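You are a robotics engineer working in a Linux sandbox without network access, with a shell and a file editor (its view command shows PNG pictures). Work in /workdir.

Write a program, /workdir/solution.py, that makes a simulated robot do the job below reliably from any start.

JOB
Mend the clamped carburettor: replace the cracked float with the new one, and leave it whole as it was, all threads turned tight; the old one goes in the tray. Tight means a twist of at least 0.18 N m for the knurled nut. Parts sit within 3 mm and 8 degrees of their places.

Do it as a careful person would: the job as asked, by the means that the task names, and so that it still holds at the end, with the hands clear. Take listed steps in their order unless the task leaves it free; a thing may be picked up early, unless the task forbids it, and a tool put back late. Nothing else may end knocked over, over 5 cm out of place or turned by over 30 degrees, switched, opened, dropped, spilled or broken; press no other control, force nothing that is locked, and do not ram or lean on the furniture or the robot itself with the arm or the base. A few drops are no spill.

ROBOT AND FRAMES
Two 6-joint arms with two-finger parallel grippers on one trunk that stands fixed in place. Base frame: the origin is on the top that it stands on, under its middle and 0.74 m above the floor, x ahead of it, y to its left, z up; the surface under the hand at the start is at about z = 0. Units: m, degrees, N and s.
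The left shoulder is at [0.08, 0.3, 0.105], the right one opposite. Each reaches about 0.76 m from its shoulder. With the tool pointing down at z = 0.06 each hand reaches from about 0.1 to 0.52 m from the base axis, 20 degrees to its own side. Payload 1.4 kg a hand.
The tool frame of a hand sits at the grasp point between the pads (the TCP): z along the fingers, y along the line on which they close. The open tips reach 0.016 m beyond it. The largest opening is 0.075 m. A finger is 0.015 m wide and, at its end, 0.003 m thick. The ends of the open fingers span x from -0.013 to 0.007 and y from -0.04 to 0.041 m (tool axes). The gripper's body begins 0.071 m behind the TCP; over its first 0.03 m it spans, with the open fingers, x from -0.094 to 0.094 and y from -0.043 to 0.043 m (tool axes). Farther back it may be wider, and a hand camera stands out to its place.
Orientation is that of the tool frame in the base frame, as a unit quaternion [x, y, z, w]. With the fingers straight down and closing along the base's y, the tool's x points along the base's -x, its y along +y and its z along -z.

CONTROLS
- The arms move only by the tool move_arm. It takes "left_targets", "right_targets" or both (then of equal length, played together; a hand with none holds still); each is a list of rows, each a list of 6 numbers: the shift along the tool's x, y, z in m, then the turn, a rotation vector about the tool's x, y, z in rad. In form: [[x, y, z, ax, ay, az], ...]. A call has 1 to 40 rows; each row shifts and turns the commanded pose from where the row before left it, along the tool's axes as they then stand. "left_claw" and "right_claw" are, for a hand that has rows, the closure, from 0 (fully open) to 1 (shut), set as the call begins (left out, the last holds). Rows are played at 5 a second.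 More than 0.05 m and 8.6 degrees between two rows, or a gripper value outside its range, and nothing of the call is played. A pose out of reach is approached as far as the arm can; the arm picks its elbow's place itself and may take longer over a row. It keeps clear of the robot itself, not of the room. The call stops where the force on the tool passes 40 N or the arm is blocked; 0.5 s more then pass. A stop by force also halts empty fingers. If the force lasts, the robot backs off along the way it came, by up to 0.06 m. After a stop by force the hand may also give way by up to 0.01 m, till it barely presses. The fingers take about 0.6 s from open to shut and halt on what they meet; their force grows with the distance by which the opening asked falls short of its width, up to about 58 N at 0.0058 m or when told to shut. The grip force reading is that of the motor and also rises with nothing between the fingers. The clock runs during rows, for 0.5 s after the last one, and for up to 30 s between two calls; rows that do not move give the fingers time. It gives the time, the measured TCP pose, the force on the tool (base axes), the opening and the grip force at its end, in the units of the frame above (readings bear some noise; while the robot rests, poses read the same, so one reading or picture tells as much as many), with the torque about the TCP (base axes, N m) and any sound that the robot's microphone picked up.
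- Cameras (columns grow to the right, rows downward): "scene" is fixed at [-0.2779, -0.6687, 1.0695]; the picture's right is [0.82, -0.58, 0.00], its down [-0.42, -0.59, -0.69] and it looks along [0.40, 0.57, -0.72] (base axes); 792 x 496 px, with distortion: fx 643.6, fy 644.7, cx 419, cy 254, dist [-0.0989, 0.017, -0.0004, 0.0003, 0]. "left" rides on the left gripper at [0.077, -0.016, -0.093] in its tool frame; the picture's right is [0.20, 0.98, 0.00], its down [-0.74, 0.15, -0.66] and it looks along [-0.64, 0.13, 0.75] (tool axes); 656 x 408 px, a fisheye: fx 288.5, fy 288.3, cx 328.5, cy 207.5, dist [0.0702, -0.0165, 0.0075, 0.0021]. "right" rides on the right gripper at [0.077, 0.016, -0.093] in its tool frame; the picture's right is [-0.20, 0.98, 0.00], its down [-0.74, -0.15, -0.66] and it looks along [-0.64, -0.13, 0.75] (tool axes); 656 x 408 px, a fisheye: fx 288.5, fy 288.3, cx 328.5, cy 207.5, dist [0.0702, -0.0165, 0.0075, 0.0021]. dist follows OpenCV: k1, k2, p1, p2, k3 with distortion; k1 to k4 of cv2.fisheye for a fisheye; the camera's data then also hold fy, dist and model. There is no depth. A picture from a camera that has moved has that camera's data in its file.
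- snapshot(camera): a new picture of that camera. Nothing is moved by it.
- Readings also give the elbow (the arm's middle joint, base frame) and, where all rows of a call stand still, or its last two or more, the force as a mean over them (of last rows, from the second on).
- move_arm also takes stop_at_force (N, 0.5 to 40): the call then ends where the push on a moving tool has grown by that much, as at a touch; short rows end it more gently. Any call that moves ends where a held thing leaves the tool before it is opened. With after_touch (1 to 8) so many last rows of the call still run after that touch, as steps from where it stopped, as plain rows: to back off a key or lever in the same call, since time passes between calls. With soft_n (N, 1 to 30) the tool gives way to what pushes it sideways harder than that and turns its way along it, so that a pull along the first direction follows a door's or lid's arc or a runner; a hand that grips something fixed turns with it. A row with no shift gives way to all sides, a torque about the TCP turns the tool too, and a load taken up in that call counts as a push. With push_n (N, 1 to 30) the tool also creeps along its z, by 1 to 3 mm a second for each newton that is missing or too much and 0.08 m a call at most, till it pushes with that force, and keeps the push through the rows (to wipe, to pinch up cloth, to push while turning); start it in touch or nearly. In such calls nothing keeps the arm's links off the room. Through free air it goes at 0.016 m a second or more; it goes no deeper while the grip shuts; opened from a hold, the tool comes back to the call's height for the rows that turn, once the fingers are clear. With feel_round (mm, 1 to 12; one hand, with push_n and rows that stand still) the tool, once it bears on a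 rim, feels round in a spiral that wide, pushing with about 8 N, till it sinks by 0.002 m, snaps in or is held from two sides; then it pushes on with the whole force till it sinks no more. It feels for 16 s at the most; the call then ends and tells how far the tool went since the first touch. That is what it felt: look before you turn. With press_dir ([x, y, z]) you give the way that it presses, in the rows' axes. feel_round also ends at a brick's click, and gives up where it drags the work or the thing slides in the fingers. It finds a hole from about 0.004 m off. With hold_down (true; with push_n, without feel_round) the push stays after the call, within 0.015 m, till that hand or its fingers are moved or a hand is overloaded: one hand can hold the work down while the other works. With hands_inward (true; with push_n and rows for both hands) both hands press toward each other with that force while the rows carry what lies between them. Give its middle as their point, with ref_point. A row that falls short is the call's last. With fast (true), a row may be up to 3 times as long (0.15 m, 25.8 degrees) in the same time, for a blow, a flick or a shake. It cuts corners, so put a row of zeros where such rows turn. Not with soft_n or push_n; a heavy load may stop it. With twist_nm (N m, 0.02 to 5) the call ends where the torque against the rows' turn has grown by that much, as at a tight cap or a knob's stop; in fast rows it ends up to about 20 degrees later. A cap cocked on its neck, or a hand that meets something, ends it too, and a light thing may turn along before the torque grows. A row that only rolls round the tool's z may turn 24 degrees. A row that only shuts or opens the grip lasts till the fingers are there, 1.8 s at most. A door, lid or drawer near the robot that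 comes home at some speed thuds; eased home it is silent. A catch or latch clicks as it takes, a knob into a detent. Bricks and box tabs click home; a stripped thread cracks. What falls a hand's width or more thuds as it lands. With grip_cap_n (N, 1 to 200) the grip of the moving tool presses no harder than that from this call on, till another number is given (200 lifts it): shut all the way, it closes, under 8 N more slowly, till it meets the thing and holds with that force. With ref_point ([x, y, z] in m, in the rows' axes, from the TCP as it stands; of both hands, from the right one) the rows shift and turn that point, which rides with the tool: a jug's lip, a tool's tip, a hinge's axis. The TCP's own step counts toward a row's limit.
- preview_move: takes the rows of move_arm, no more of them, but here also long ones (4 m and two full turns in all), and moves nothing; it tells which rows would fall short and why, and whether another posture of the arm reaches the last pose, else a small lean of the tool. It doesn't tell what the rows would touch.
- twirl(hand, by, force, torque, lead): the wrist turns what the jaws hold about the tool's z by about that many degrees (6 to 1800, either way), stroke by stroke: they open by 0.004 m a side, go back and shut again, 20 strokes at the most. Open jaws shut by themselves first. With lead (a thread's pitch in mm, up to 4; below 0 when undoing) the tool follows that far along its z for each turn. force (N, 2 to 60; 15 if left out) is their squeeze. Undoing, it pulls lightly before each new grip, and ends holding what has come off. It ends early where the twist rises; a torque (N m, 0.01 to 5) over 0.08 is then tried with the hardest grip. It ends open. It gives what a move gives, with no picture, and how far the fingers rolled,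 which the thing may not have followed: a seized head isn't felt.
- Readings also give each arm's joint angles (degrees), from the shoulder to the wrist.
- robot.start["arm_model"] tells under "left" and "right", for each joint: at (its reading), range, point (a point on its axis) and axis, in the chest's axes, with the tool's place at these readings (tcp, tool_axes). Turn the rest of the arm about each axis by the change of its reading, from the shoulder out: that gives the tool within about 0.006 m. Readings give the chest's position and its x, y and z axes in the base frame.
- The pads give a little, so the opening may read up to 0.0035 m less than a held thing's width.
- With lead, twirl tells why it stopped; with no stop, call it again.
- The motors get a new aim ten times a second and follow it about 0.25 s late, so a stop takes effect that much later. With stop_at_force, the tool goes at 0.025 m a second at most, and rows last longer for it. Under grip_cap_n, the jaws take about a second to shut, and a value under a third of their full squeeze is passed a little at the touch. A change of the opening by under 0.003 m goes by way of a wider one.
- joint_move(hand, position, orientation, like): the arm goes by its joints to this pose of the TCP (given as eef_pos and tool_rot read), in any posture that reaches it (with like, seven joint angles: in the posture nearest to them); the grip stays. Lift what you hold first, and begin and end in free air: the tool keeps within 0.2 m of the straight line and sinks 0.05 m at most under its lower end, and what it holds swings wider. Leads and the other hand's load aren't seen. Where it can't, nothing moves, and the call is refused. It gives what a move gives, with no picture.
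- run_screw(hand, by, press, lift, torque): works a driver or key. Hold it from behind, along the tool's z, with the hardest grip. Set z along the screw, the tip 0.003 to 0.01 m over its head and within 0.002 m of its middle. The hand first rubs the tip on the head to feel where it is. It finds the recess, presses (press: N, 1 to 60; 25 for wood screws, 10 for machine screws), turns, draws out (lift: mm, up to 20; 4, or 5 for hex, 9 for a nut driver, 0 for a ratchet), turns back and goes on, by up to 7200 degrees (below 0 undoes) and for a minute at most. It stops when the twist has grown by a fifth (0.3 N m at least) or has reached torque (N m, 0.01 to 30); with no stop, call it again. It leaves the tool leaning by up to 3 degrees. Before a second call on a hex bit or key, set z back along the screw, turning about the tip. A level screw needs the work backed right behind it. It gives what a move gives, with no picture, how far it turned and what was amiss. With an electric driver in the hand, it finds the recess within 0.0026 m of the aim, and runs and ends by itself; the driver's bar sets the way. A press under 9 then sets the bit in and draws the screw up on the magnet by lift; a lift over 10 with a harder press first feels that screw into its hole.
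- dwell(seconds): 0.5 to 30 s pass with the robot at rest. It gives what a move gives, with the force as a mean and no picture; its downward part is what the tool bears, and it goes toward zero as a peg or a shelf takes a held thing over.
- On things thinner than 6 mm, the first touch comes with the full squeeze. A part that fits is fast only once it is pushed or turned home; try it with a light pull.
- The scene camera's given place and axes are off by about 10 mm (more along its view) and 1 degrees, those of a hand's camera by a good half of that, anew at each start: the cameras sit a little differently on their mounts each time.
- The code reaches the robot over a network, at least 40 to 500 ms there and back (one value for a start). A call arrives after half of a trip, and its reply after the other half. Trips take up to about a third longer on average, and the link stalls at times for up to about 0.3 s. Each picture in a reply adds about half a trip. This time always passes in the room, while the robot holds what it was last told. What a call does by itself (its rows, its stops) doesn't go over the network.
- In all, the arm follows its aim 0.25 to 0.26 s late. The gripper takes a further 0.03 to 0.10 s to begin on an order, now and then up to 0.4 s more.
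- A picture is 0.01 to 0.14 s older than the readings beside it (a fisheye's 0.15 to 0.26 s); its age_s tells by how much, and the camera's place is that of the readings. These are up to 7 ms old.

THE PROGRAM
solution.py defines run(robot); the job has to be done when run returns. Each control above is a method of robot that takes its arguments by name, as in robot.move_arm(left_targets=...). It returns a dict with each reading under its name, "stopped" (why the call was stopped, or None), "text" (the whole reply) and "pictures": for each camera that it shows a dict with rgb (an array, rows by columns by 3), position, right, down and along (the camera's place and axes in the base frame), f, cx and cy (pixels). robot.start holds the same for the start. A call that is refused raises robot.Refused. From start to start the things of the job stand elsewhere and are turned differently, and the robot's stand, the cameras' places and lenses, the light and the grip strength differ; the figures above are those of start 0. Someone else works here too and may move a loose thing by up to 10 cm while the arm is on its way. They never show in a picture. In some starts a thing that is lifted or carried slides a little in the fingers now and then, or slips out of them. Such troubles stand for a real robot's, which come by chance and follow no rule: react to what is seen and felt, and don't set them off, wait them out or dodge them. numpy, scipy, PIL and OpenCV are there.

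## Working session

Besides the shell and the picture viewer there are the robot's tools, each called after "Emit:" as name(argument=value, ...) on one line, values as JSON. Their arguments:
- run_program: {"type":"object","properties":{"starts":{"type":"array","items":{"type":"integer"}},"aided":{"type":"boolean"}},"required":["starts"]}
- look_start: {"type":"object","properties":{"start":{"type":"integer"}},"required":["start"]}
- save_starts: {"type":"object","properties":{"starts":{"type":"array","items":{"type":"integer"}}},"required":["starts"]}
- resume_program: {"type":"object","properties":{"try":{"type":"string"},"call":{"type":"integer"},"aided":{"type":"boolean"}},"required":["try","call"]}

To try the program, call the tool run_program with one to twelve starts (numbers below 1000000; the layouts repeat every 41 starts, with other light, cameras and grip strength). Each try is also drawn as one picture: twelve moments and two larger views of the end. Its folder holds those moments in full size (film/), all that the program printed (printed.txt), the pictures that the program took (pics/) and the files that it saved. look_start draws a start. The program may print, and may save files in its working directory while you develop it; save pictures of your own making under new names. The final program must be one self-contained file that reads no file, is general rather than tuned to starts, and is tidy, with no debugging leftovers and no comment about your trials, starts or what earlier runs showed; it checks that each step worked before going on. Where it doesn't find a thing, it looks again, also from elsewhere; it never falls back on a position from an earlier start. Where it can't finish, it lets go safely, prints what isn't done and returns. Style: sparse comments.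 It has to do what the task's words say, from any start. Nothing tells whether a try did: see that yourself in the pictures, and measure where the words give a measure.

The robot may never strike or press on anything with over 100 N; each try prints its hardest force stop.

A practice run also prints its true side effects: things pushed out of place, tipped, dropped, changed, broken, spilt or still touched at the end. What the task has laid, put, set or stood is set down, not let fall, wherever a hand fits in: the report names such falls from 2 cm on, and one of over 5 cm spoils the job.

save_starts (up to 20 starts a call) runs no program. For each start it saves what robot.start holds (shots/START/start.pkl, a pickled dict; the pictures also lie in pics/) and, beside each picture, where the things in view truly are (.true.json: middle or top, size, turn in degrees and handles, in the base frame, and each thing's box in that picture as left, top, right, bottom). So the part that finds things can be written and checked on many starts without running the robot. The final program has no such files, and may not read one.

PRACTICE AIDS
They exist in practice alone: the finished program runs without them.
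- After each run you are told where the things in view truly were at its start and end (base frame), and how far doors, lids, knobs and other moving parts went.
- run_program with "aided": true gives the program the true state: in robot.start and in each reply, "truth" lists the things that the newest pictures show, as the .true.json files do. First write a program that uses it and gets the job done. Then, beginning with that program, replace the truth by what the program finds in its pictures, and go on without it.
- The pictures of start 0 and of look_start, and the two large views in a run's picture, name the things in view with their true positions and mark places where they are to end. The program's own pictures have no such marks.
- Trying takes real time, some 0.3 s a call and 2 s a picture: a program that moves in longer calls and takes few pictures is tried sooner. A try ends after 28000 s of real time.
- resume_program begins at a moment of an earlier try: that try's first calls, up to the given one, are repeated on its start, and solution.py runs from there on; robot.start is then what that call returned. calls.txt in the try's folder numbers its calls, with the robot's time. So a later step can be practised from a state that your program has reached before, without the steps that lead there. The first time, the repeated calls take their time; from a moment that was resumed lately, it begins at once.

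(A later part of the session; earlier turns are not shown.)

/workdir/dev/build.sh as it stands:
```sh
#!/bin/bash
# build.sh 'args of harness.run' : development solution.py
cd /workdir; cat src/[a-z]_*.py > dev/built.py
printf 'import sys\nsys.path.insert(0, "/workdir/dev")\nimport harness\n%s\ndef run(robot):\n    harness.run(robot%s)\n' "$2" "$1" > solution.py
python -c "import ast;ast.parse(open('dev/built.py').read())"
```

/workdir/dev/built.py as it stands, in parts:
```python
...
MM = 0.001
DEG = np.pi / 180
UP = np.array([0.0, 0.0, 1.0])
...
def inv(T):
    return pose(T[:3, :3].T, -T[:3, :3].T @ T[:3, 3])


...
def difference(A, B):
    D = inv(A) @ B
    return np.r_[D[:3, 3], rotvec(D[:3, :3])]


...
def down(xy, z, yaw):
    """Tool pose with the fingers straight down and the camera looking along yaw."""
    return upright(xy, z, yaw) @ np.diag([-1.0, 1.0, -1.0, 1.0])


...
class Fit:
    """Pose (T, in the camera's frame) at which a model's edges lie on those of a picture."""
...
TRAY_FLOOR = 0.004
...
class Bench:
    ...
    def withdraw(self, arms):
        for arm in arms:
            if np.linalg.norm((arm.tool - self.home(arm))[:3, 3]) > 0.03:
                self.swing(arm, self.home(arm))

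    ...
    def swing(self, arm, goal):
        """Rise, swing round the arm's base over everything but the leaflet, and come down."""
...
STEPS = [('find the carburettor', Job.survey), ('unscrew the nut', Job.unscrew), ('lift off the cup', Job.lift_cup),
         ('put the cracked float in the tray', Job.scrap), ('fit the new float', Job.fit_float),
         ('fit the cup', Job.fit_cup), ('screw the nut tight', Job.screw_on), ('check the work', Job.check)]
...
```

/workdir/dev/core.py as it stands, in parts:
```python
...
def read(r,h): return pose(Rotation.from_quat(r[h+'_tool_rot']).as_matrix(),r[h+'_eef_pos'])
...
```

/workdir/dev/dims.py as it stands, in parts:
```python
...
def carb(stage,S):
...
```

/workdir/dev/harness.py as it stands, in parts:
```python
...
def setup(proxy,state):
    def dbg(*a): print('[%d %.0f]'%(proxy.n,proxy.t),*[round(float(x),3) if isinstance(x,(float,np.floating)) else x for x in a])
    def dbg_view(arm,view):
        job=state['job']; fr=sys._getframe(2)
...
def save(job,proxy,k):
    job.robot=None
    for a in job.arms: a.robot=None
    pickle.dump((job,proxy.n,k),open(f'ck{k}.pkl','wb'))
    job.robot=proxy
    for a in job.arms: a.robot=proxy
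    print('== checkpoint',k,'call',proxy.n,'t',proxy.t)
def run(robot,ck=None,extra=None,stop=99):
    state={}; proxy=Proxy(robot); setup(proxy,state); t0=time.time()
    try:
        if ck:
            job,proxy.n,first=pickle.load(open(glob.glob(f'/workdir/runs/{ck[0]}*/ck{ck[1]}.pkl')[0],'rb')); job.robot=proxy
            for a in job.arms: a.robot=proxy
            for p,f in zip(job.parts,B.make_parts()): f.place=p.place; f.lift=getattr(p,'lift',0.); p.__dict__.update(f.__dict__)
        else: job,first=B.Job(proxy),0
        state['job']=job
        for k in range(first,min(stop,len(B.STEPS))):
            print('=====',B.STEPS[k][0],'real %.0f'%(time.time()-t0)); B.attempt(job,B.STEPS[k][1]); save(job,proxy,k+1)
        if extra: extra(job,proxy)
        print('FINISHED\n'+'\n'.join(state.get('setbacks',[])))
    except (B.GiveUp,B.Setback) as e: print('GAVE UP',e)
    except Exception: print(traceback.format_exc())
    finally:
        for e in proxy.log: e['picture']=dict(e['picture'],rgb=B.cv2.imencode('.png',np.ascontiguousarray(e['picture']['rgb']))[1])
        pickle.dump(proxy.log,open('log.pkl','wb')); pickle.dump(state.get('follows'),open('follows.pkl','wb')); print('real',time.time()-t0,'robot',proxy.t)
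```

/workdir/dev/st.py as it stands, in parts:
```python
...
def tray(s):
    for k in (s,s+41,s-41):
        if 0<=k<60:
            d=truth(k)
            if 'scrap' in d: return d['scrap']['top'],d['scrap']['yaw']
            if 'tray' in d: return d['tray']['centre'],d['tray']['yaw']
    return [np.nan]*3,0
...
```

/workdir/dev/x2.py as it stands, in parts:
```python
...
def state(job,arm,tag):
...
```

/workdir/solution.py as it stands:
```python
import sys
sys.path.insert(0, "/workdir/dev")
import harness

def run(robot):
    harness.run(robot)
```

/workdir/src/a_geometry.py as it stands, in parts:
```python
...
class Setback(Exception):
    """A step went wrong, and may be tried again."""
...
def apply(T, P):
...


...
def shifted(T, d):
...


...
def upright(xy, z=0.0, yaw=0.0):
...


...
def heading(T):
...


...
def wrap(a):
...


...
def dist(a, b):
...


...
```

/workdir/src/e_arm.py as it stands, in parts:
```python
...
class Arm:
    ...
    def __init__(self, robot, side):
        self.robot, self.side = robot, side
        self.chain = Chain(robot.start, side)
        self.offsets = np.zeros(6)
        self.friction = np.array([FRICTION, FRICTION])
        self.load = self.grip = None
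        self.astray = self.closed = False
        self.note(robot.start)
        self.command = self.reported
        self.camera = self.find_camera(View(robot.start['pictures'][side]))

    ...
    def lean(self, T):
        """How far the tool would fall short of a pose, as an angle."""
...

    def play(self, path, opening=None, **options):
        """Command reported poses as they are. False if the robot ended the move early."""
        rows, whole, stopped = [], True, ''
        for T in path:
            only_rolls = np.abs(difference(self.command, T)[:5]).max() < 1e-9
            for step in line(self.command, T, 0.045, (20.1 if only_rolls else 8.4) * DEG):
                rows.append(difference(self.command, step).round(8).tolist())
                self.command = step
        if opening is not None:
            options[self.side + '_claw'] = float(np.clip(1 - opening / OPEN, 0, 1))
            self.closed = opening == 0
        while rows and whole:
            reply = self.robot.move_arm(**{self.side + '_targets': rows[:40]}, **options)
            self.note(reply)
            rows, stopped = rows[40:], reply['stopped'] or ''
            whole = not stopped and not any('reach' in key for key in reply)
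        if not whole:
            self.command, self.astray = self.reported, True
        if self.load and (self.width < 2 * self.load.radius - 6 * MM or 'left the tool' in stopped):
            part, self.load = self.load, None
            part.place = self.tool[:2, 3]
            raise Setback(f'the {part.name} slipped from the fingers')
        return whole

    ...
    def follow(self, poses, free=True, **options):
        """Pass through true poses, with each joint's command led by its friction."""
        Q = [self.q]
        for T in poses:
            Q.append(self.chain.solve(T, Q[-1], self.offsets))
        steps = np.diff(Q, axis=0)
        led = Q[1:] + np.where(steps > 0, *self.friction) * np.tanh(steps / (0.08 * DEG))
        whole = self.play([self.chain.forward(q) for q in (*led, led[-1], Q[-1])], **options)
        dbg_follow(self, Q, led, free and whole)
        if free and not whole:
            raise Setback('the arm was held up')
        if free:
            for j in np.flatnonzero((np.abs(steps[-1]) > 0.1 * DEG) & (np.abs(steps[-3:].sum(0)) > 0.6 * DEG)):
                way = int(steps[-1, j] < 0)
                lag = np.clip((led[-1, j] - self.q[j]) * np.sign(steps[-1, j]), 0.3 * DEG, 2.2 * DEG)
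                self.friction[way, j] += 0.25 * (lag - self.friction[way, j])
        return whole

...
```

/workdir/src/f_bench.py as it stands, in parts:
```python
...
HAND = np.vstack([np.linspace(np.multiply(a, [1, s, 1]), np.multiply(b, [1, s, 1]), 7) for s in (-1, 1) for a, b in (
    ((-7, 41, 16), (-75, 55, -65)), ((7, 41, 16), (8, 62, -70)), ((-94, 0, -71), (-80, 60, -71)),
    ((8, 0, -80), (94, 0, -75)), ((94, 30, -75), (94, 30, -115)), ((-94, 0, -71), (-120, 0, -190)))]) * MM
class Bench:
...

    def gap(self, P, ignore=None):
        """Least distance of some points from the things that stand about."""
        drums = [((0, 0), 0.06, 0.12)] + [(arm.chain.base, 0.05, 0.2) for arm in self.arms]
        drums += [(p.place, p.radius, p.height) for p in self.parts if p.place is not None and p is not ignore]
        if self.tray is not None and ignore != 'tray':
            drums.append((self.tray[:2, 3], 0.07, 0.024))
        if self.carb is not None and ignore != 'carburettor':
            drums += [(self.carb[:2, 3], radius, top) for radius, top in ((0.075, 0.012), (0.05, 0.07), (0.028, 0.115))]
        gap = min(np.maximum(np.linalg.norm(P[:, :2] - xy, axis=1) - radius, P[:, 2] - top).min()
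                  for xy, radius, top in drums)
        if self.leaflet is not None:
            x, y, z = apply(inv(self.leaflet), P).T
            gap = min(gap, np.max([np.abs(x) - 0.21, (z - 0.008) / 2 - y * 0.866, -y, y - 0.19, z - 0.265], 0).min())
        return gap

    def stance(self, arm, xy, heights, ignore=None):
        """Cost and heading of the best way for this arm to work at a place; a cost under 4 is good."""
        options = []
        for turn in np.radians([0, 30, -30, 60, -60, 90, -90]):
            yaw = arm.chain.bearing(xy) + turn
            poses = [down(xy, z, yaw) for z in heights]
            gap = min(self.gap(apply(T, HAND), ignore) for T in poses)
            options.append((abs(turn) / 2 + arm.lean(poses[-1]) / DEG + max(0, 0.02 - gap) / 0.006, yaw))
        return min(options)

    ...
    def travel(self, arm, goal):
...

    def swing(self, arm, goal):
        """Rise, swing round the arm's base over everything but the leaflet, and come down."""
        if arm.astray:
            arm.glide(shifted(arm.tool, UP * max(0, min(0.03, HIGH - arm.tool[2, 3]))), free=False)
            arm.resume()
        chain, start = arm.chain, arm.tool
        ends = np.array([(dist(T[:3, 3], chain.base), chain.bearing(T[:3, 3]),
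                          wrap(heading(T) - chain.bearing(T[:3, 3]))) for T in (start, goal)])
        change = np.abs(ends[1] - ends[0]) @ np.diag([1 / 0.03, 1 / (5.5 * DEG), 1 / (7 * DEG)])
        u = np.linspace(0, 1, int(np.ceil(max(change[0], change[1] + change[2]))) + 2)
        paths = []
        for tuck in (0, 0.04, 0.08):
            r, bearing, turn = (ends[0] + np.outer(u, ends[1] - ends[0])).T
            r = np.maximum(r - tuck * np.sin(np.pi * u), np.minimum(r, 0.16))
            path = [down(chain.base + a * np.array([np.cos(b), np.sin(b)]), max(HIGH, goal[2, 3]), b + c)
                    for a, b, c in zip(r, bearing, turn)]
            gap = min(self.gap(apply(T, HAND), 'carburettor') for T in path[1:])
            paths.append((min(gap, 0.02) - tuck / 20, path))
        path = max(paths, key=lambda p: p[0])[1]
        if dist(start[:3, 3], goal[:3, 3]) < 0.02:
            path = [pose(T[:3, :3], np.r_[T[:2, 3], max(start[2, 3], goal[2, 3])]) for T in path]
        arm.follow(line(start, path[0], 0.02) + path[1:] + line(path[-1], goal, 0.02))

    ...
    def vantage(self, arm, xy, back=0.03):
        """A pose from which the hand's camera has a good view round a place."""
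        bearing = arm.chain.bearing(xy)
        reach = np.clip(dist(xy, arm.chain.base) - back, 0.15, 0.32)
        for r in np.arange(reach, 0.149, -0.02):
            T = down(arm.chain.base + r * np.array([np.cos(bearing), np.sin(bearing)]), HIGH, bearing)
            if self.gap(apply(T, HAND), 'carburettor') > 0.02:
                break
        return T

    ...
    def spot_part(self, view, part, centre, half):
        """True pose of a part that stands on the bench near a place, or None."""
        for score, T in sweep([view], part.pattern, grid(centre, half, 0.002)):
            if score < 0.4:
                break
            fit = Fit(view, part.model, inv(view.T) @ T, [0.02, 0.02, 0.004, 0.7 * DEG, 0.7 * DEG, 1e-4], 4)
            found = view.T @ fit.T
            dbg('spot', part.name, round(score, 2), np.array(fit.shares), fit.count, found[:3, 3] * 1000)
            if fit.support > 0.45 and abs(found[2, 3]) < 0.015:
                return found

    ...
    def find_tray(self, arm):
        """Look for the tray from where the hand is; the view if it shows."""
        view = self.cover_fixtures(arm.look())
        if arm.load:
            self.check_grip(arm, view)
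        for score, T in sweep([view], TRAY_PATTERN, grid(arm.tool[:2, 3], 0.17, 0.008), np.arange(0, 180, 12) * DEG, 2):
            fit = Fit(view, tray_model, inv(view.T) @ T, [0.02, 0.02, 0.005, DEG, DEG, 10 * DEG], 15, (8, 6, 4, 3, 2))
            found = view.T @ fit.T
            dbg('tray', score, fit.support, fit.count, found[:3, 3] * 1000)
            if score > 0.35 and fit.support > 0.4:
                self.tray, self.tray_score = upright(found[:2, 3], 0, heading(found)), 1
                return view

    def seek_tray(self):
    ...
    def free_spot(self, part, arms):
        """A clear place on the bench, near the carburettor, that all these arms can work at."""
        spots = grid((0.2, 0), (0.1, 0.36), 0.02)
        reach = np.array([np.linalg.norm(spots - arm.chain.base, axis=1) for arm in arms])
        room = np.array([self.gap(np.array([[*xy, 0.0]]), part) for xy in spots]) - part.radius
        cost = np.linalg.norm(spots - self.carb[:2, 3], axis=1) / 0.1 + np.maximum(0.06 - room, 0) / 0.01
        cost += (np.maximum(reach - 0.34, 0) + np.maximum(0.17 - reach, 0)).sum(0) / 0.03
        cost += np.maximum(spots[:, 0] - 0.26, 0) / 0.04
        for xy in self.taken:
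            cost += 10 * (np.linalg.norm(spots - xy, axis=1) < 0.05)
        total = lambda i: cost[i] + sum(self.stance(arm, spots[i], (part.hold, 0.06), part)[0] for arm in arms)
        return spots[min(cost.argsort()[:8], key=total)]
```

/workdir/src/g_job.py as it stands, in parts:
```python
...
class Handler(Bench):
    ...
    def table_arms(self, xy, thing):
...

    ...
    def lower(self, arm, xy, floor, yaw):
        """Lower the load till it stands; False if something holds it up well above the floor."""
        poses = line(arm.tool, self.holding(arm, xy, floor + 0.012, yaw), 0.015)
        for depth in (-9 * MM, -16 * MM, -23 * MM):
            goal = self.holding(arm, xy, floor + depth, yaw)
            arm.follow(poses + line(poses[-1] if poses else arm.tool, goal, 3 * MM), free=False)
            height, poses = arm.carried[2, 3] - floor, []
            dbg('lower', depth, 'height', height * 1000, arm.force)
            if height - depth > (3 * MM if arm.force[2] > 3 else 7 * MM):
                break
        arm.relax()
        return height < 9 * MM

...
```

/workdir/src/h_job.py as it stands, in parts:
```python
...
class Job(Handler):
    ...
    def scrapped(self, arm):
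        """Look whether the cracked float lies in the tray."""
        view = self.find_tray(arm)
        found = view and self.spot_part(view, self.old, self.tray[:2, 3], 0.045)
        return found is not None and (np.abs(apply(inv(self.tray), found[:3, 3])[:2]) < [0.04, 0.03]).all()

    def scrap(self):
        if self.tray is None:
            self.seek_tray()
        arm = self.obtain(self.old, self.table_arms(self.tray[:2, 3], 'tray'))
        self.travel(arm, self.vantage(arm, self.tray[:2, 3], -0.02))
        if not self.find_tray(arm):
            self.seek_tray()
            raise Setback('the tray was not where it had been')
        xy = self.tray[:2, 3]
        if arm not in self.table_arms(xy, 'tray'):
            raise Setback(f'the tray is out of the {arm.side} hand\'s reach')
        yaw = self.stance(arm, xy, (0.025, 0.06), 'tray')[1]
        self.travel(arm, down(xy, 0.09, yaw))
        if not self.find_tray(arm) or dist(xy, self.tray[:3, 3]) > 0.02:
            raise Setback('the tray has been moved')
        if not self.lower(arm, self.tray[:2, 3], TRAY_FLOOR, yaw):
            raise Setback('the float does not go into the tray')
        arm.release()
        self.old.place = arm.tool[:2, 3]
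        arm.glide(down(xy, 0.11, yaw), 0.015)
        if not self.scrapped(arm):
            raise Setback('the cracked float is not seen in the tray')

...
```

```bash
cd /workdir && cat > dev/x3.py <<'EOF'
import built as B, numpy as np, pickle
def probe(job,proxy):
    robot=proxy.robot
    out=[]
    for arm,bears in ((job.arms[1],(-20,20,55,80)),(job.arms[0],(-60,0))):
        job.withdraw(job.arms)
        for b in bears:
            b*=B.DEG
            job.swing(arm,B.down(arm.chain.base+0.2*np.array([np.cos(b),np.sin(b)]),0.15,b))
            for turn in (0,30,60,90,-60,-90):
                for z in (0.005,0.03,0.08):
                    rs=np.arange(0.2,0.079,-0.005)
                    P=[B.down(arm.chain.base+r*np.array([np.cos(b),np.sin(b)]),z,b+turn*B.DEG) for r in rs]
                    P=[arm.command]+P
                    rows=[B.difference(a,c).tolist() for a,c in zip(P,P[1:])]
                    r=robot.preview_move(**{arm.side+'_targets':rows})
                    print(arm.side,round(b/B.DEG),turn,z,r['text'][:230].replace('\n',' '))
EOF
dev/build.sh ', stop=0, extra=x3.probe' 'import x3'; cat solution.py
```

```text
import sys
sys.path.insert(0, "/workdir/dev")
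import harness
import x3
def run(robot):
    harness.run(robot, stop=0, extra=x3.probe)
```

Emit:
run_program(starts=[0], aided=true)

```text
start 0: the program ran to its end; ended at 75 s after 117 calls; force stops 0; side effects: none; picture: runs/016_start0/film.png
truly, at the start (base frame, m): clamped carburettor middle [0.172, 0.03, 0.053], turned -94.0 degrees; new float middle [0.234, 0.359, 0.011], turned -141.0 degrees; float cup middle [0.172, 0.03, 0.083], turned -94.0 degrees; knurled nut middle [0.172, 0.03, 0.107], turned -94.0 degrees; scrap top [0.216, -0.15, 0.004], turned -100.0 degrees; idle screw middle [0.483, -0.252, 0.079], turned to 180.0 degrees (shut 0.0, open 540.0); choke knob middle [0.448, -0.218, 0.054], slid to 0.0 (shut 0.0, open 0.013); carburettor leaflet middle [0.417, 0.315, 0.133], turned -83.0 degrees; throttle lever middle [0.47, -0.243, 0.047], turned to -0.0 degrees (shut 0.0, open 75.0); stripped carburettor middle [0.493, -0.208, 0.046], turned -70.0 degrees; oily cotton waste middle [0.367, -0.134, 0.016]; float pin middle [0.553, -0.324, 0.001], turned -37.0 degrees; jet needle middle [0.57, -0.289, 0.001], turned -44.0 degrees; big screwdriver middle [0.307, -0.361, 0.013], turned 33.0 degrees; fallen leaf middle [0.484, -0.452, 0.001], turned -120.0 degrees; float bowl middle [0.572, -0.396, 0.02], turned -48.0 degrees
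truly, at the end (base frame, m): clamped carburettor middle [0.172, 0.03, 0.053], turned -94.0 degrees; new float middle [0.234, 0.359, 0.011], turned -141.0 degrees; float cup middle [0.172, 0.03, 0.083], turned -94.0 degrees; knurled nut middle [0.172, 0.03, 0.107], turned -94.0 degrees; scrap top [0.216, -0.15, 0.004], turned -100.0 degrees; big screwdriver middle [0.307, -0.361, 0.013], turned 33.0 degrees; carburettor leaflet middle [0.417, 0.315, 0.133], turned -83.0 degrees; tray middle [0.216, -0.15, 0.012], turned -100.0 degrees; pebble middle [0.212, 0.547, 0.002], turned -40.0 degrees; sweet wrapper middle [0.233, 0.559, 0.0], its own corners [[0.211, 0.556, 0.0], [0.249, 0.545, 0.0], [0.255, 0.562, 0.0], [0.216, 0.574, 0.0]], 100% lying open; choke knob middle [0.448, -0.218, 0.054], slid to 0.0 (shut 0.0, open 0.013); idle screw middle [0.483, -0.252, 0.079], turned to 180.0 degrees (shut 0.0, open 540.0); fallen leaf middle [0.484, -0.452, 0.001], turned -120.0 degrees; throttle lever middle [0.47, -0.243, 0.047], turned to -0.0 degrees (shut 0.0, open 75.0); oily cotton waste middle [0.367, -0.134, 0.016]; pilot jet middle [0.495, -0.215, 0.083], turned -70.0 degrees
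truly, parts that move: idle screw turns from 0 (shut) to 540 (open) degrees: 180 at the start, 180 to 180 on the way, 180 at the end; choke knob slides from 0 (shut) to 13 (open) mm: 0 at the start, 0 to 0 on the way, 0 at the end; throttle lever turns from 0 (shut) to 75 (open) degrees: -0 at the start, -0 to -0 on the way, -0 at the end
0.0 degrees; no clear posture reaches the last pose from here; it does with the tool turned by [-8.0, 29.0, 
left 0 60 0.03 left hand would fall short: row 18, 19, 20, 21, 22, 23, 24, 25 (row 18: the arm would meet the robot's body; short by 0.004 m and 0.0 degrees; no clear posture reaches the last pose from here)
left 0 60 0.08 left hand would fall short: row 19, 20, 21, 22, 23, 24, 25 (row 19: the arm would meet the robot's body; short by 0.003 m and 0.0 degrees; no clear posture reaches the last pose from here)
left 0 90 0.005 left hand would fall short: row 17, 18, 19, 20, 21, 22, 23, 24, 25 (row 17: the arm would meet the robot's body; short by 0.005 m and 0.0 degrees; no clear posture reaches the last pose from here)
left 0 90 0.03 left hand would fall short: row 16, 17, 18, 19, 20, 21, 22, 23, 24, 25 (row 16: the arm would meet the robot's body; short by 0.008 m and 0.0 degrees; no clear posture reaches the last pose from here)
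left 0 90 0.08 left hand would fall short: row 18, 19, 20, 21, 22, 23, 24, 25 (row 18: the arm would meet the robot's body; short by 0.006 m and 0.0 degrees; no clear posture reaches the last pose from here)
left 0 -60 0.005 left hand would fall short: row 20, 21, 22, 23, 24, 25 (row 20: the arm would meet the robot's body; short by 0.004 m and 0.0 degrees; no clear posture reaches the last pose from here; it does with the tool turned by [8.0, 29.0, 0
left 0 -60 0.03 left hand would fall short: row 18, 19, 20, 21, 22, 23, 24, 25 (row 18: the arm would meet the robot's body; short by 0.006 m and 0.0 degrees; no clear posture reaches the last pose from here)
left 0 -60 0.08 left hand would fall short: row 19, 20, 21, 22, 23, 24, 25 (row 19: the arm would meet the robot's body; short by 0.004 m and 0.0 degrees; no clear posture reaches the last pose from here)
left 0 -90 0.005 left hand would fall short: row 18, 19, 20, 21, 22, 23, 24, 25 (row 18: the arm would meet the robot's body; short by 0.005 m and 0.0 degrees; no clear posture reaches the last pose from here)
left 0 -90 0.03 left hand would fall short: row 16, 17, 18, 19, 20, 21, 22, 23, 24, 25 (row 16: the arm would meet the robot's body; short by 0.006 m and 0.0 degrees; no clear posture reaches the last pose from here)
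left 0 -90 0.08 left hand would fall short: row 18, 19, 20, 21, 22, 23, 24, 25 (row 18: the arm would meet the robot's body; short by 0.005 m and 0.0 degrees; no clear posture reaches the last pose from here)
FINISHED

real 64.95687985420227 robot 68.1
```

```bash
cd /workdir && python - <<'EOF'
import re
rows={}
for l in open('runs/016_start0/printed.txt'):
    m=re.match(r'(left|right) (-?\d+) (-?\d+) ([\d.]+) (.*)',l)
    if m:
        k=re.search(r'row (\d+)',m[5]); why=re.search(r'\(row \d+: ([^;]*)',m[5])
        rows.setdefault((m[1],m[2],m[3]),[]).append('%.3f%s'%(0.2-0.005*(int(k[1])-1),'' if 'body' in why[1] else '('+why[1][:30]+')') if k else 'ok')
for k,v in rows.items(): print(k,v)
EOF
```

```text
('right', '-20', '0') ['0.160', '0.155', '0.120']
('right', '-20', '30') ['0.155', '0.150', '0.115']
('right', '-20', '60') ['0.105', '0.115', '0.110']
('right', '-20', '90') ['0.115', '0.125', '0.115']
('right', '-20', '-60') ['0.105', '0.115', '0.110']
('right', '-20', '-90') ['0.125', '0.125', '0.115']
('right', '20', '0') ['0.160', '0.155', '0.120']
('right', '20', '30') ['0.155', '0.150', '0.115']
('right', '20', '60') ['0.100', '0.115', '0.105']
('right', '20', '90') ['0.125', '0.125', '0.115']
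('right', '20', '-60') ['0.105', '0.115', '0.110']
('right', '20', '-90') ['0.120', '0.125', '0.115']
('right', '55', '0') ['0.160', '0.155', '0.120']
('right', '55', '30') ['0.155', '0.150', '0.115']
('right', '55', '60') ['0.150', '0.140', '0.105']
('right', '55', '90') ['0.155', '0.150', '0.115']
('right', '55', '-60') ['0.105', '0.115', '0.105']
('right', '55', '-90') ['0.145', '0.130', '0.115']
('right', '80', '0') ['0.160', '0.155', '0.120']
('right', '80', '30') ['0.200', '0.150', '0.110']
('right', '80', '60') ['0.160', '0.155', '0.105']
('right', '80', '90') ['0.200', '0.200', '0.115']
('right', '80', '-60') ['0.145', '0.140', '0.105']
('right', '80', '-90') ['0.170', '0.160', '0.115']
('left', '-60', '0') ['0.160', '0.155', '0.120']
('left', '-60', '30') ['0.105', '0.090', '0.080']
('left', '-60', '60') ['0.105', '0.115', '0.110']
('left', '-60', '90') ['0.150', '0.140', '0.115']
('left', '-60', '-60') ['0.155', '0.145', '0.110']
('left', '-60', '-90') ['0.155', '0.150', '0.115']
('left', '0', '0') ['0.160', '0.155', '0.120']
('left', '0', '30') ['0.105', '0.080', '0.080']
('left', '0', '60') ['0.105', '0.115', '0.110']
('left', '0', '90') ['0.120', '0.125', '0.115']
('left', '0', '-60') ['0.105', '0.115', '0.110']
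('left', '0', '-90') ['0.115', '0.125', '0.115']
```

View /workdir/runs/015_start5/film.png

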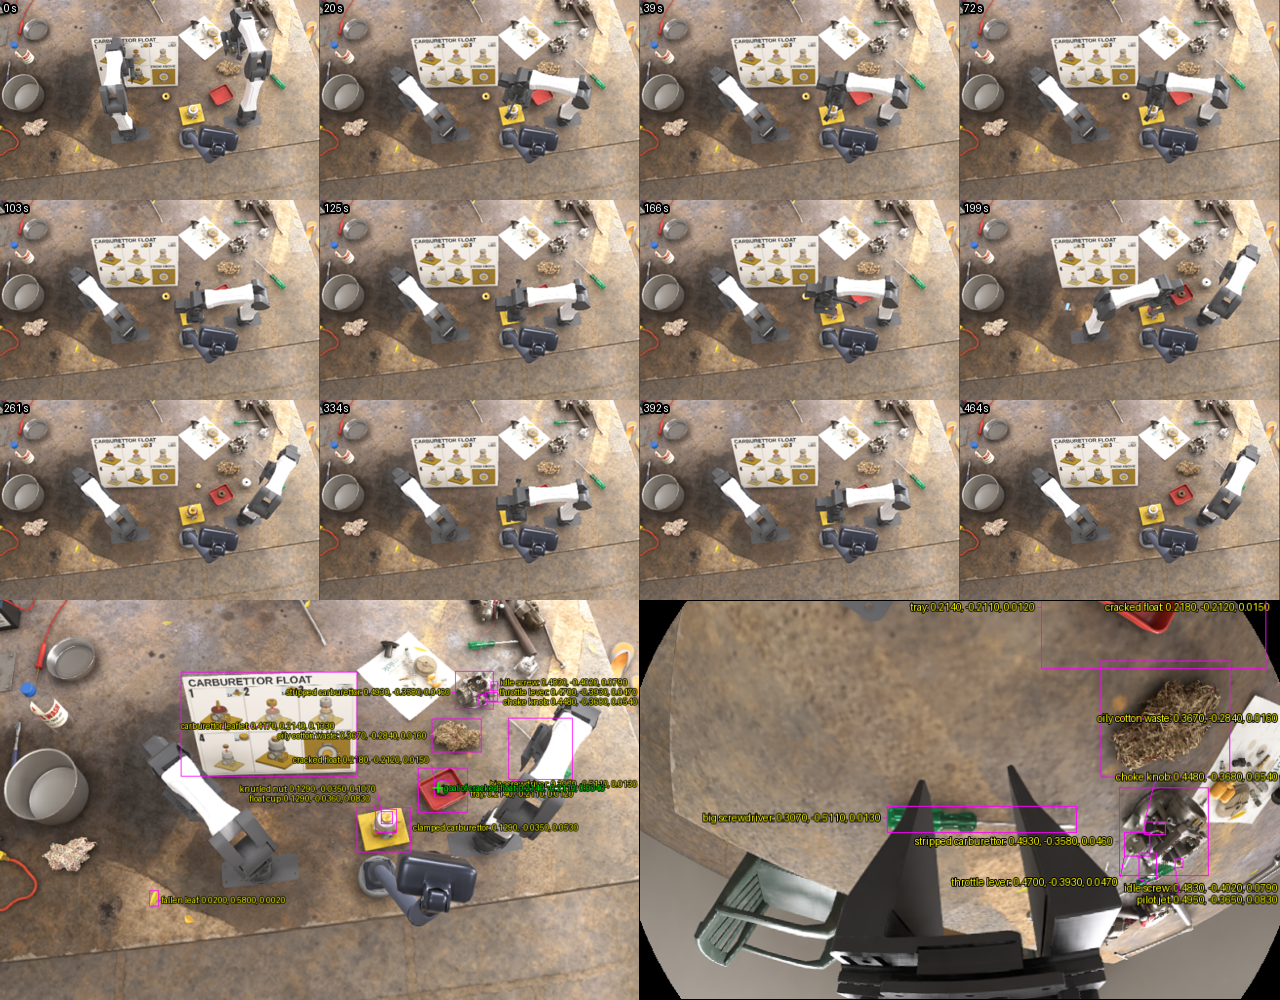

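```bash
cd /workdir && python - <<'EOF'
import re
def sub(f,a,b,n=1):
    s=open(f).read(); assert s.count(a)>=1,(f,a); open(f,'w').write(s.replace(a,b) if n==0 else s.replace(a,b,n))
f='src/f_bench.py'
sub(f,'''    def gap(self, P, ignore=None):
        """Least distance of some points from the things that stand about."""
        drums = [((0, 0), 0.06, 0.12)] + [(arm.chain.base, 0.05, 0.2) for arm in self.arms]
        drums += [(p.place, p.radius, p.height) for p in self.parts if p.place is not None and p is not ignore]
        if self.tray is not None and ignore != 'tray':
            drums.append((self.tray[:2, 3], 0.07, 0.024))
        if self.carb is not None and ignore != 'carburettor':
            drums += [(self.carb[:2, 3], radius, top) for radius, top in ((0.075, 0.012), (0.05, 0.07), (0.028, 0.115))]
        gap = min(np.maximum(np.linalg.norm(P[:, :2] - xy, axis=1) - radius, P[:, 2] - top).min()
                  for xy, radius, top in drums)
        if self.leaflet is not None:
            x, y, z = apply(inv(self.leaflet), P).T
            gap = min(gap, np.max([np.abs(x) - 0.21, (z - 0.008) / 2 - y * 0.866, -y, y - 0.19, z - 0.265], 0).min())
        return gap
''','''    def gaps(self, P, ignore=()):
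        """Least distance of some points from each of the things that stand about."""
        drums = [((0, 0), 0.06, 0.12)]
        for base in (arm.chain.base for arm in self.arms):
            drums += [(base, 0.068, 0.13), (base + (0, 0.06), 0.06, 0.01), (base - (0, 0.06), 0.06, 0.01)]
        drums += [(p.place, p.radius, p.height) for p in self.parts if p.place is not None and p not in ignore]
        if self.tray is not None and 'tray' not in ignore:
            drums.append((self.tray[:2, 3], 0.07, 0.024))
        if self.carb is not None and 'carburettor' not in ignore:
            drums += [(self.carb[:2, 3], radius, top) for radius, top in ((0.075, 0.012), (0.05, 0.07), (0.028, 0.115))]
        gaps = [np.maximum(np.linalg.norm(P[:, :2] - xy, axis=1) - radius, P[:, 2] - top).min()
                for xy, radius, top in drums]
        if self.leaflet is not None:
            x, y, z = apply(inv(self.leaflet), P).T
            gaps.append(np.max([np.abs(x) - 0.21, (z - 0.008) / 2 - y * 0.866, -y, y - 0.19, z - 0.265], 0).min())
        return np.array(gaps)

    def headroom(self, T):
        return self.gaps(apply(T, HAND), ['carburettor']).min()

    def in_tray(self, xy):
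        return self.tray is not None and (np.abs(apply(inv(self.tray), [*xy, 0])[:2]) < [0.042, 0.032]).all()
''')
sub(f,'''    def stance(self, arm, xy, heights, ignore=None):''','''    def stance(self, arm, xy, heights, thing):''')
sub(f,'''        options = []
        for turn in np.radians([0, 30, -30, 60, -60, 90, -90]):''','''        options, ignore = [], [thing, 'tray'] if self.in_tray(xy) else [thing]
        for turn in np.radians([0, 30, -30, 60, -60, 90, -90]):''')
sub(f,'''            gap = min(self.gap(apply(T, HAND), ignore) for T in poses)
            options.append((abs(turn) / 2 + arm.lean(poses[-1]) / DEG + max(0, 0.02 - gap) / 0.006, yaw))''',
'''            gaps = np.min([self.gaps(apply(T, HAND), ignore) for T in poses], 0)
            snags = sum(dist(xy, T[:3, 3]) < 0.03 and abs(wrap(heading(T) - yaw)) < 20 * DEG for T in arm.snags)
            cost = abs(turn) / 2 + arm.lean(poses[-1]) / DEG + np.maximum(0.02 - gaps, 0).sum() / 0.006 + 4 * snags
            options.append((cost, yaw))''')
sub(f,"min(self.gap(apply(T, HAND), 'carburettor') for T in path[1:])","min(self.headroom(T) for T in path[1:])")
sub(f,"self.gap(apply(T, HAND), 'carburettor') > 0.02","self.headroom(T) > 0.02")
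sub(f,"self.gap(np.array([[*xy, 0.0]]), part) for xy","self.gaps(np.array([[*xy, 0.0]]), [part]).min() for xy")
sub(f,'''            fit = Fit(view, part.model, inv(view.T) @ T, [0.02, 0.02, 0.004, 0.7 * DEG, 0.7 * DEG, 1e-4], 4)
            found = view.T @ fit.T
''','''            ray = T[:3, 3] + UP * part.height - view.T[:3, 3]
            spread = [0.02, 0.02, 0.006, 0.7 * DEG, 0.7 * DEG, 1e-4]
            fit = max((Fit(view, part.model, inv(view.T) @ shifted(T, ray / ray[2] * z * MM), spread, 4)
                       for z in (0, 6, -6, 12, -12)), key=lambda fit: fit.support)
            found = view.T @ fit.T
''')
sub(f,"abs(found[2, 3]) < 0.015","abs(found[2, 3]) < 0.025")
sub(f,"[0.02, 0.02, 0.005, DEG, DEG, 10 * DEG]","[0.02, 0.02, 0.01, DEG, DEG, 10 * DEG]")
sub(f,"upright(found[:2, 3], 0, heading(found)), 1","upright(found[:2, 3], found[2, 3], heading(found)), 1")
f='src/e_arm.py'
sub(f,"        self.load = self.grip = None\n","        self.load = self.grip = None\n        self.snags = []\n")
sub(f,"        if free and not whole:\n            raise Setback('the arm was held up')","        if self.short or free and not whole:\n            self.snags.append(poses[-1])\n            raise Setback('the arm was held up')")
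sub(f,"            whole = not stopped and not any('reach' in key for key in reply)\n","            self.short = any('reach' in key for key in reply)\n            whole = not stopped and not self.short\n")
sub(f,"self.astray = self.closed = False","self.astray = self.closed = self.short = False")
f='src/g_job.py'
sub(f,"        return height < 9 * MM","        return height < 0.015")
f='src/h_job.py'
sub(f,"return found is not None and (np.abs(apply(inv(self.tray), found[:3, 3])[:2]) < [0.04, 0.03]).all()","return found is not None and self.in_tray(found[:2, 3])")
sub(f,"self.tray[:2, 3], TRAY_FLOOR, yaw","self.tray[:2, 3], self.tray[2, 3] + TRAY_FLOOR, yaw")
sub(f,"""        if self.tray is None:
            self.seek_tray()
""","""        if self.tray is None:
            self.seek_tray()
        if self.old.place is not None and self.in_tray(self.old.place):
            arm = self.table_arms(self.tray[:2, 3], 'tray')[0]
            self.travel(arm, self.vantage(arm, self.tray[:2, 3]))
            if self.scrapped(arm):
                return
""")
EOF
grep -n "\.gap(" src/*.py; dev/build.sh '' ''; cat solution.py
```

```text
import sys
sys.path.insert(0, "/workdir/dev")
import harness

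def run(robot):
    harness.run(robot)
```

```bash
cd /workdir && python - <<'EOF'
f='dev/harness.py'; s=open(f).read()
s=s.replace("""    def dbg(*a): print('[%d %.0f]'%(proxy.n,proxy.t),*[round(float(x),3) if isinstance(x,(float,np.floating)) else x for x in a])
""","""    out=open('dbg.txt','w',buffering=1)
    def dbg(*a): print('[%d %.0f]'%(proxy.n,proxy.t),*[round(float(x),3) if isinstance(x,(float,np.floating)) else x for x in a],file=out)
    def say(*a): dbg('>>>',*a); print('[%d]'%proxy.n,*a)
    B.print=say
""")
s=s.replace("    print('== checkpoint',k,'call',proxy.n,'t',proxy.t)","    B.dbg('== checkpoint',k)")
s=s.replace("print('=====',B.STEPS[k][0],'real %.0f'%(time.time()-t0))","B.dbg('=====',B.STEPS[k][0],'real %.0f'%(time.time()-t0))")
s=s.replace("""print('FINISHED\\n'+'\\n'.join(state.get('setbacks',[])))""","B.print('FINISHED')")
s=s.replace("print('GAVE UP',e)","B.print('GAVE UP',e)").replace("except Exception: print(traceback.format_exc())","except Exception: B.print(traceback.format_exc())")
open(f,'w').write(s)
EOF
tail -22 dev/harness.py
```

```text
    pickle.dump((job,proxy.n,k),open(f'ck{k}.pkl','wb'))
    job.robot=proxy
    for a in job.arms: a.robot=proxy
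    B.dbg('== checkpoint',k)
def run(robot,ck=None,extra=None,stop=99):
    state={}; proxy=Proxy(robot); setup(proxy,state); t0=time.time()
    try:
        if ck:
            job,proxy.n,first=pickle.load(open(glob.glob(f'/workdir/runs/{ck[0]}*/ck{ck[1]}.pkl')[0],'rb')); job.robot=proxy
            for a in job.arms: a.robot=proxy
            for p,f in zip(job.parts,B.make_parts()): f.place=p.place; f.lift=getattr(p,'lift',0.); p.__dict__.update(f.__dict__)
        else: job,first=B.Job(proxy),0
        state['job']=job
        for k in range(first,min(stop,len(B.STEPS))):
            B.dbg('=====',B.STEPS[k][0],'real %.0f'%(time.time()-t0)); B.attempt(job,B.STEPS[k][1]); save(job,proxy,k+1)
        if extra: extra(job,proxy)
        B.print('FINISHED')
    except (B.GiveUp,B.Setback) as e: B.print('GAVE UP',e)
    except Exception: B.print(traceback.format_exc())
    finally:
        for e in proxy.log: e['picture']=dict(e['picture'],rgb=B.cv2.imencode('.png',np.ascontiguousarray(e['picture']['rgb']))[1])
        pickle.dump(proxy.log,open('log.pkl','wb')); pickle.dump(state.get('follows'),open('follows.pkl','wb')); print('real',time.time()-t0,'robot',proxy.t)
```

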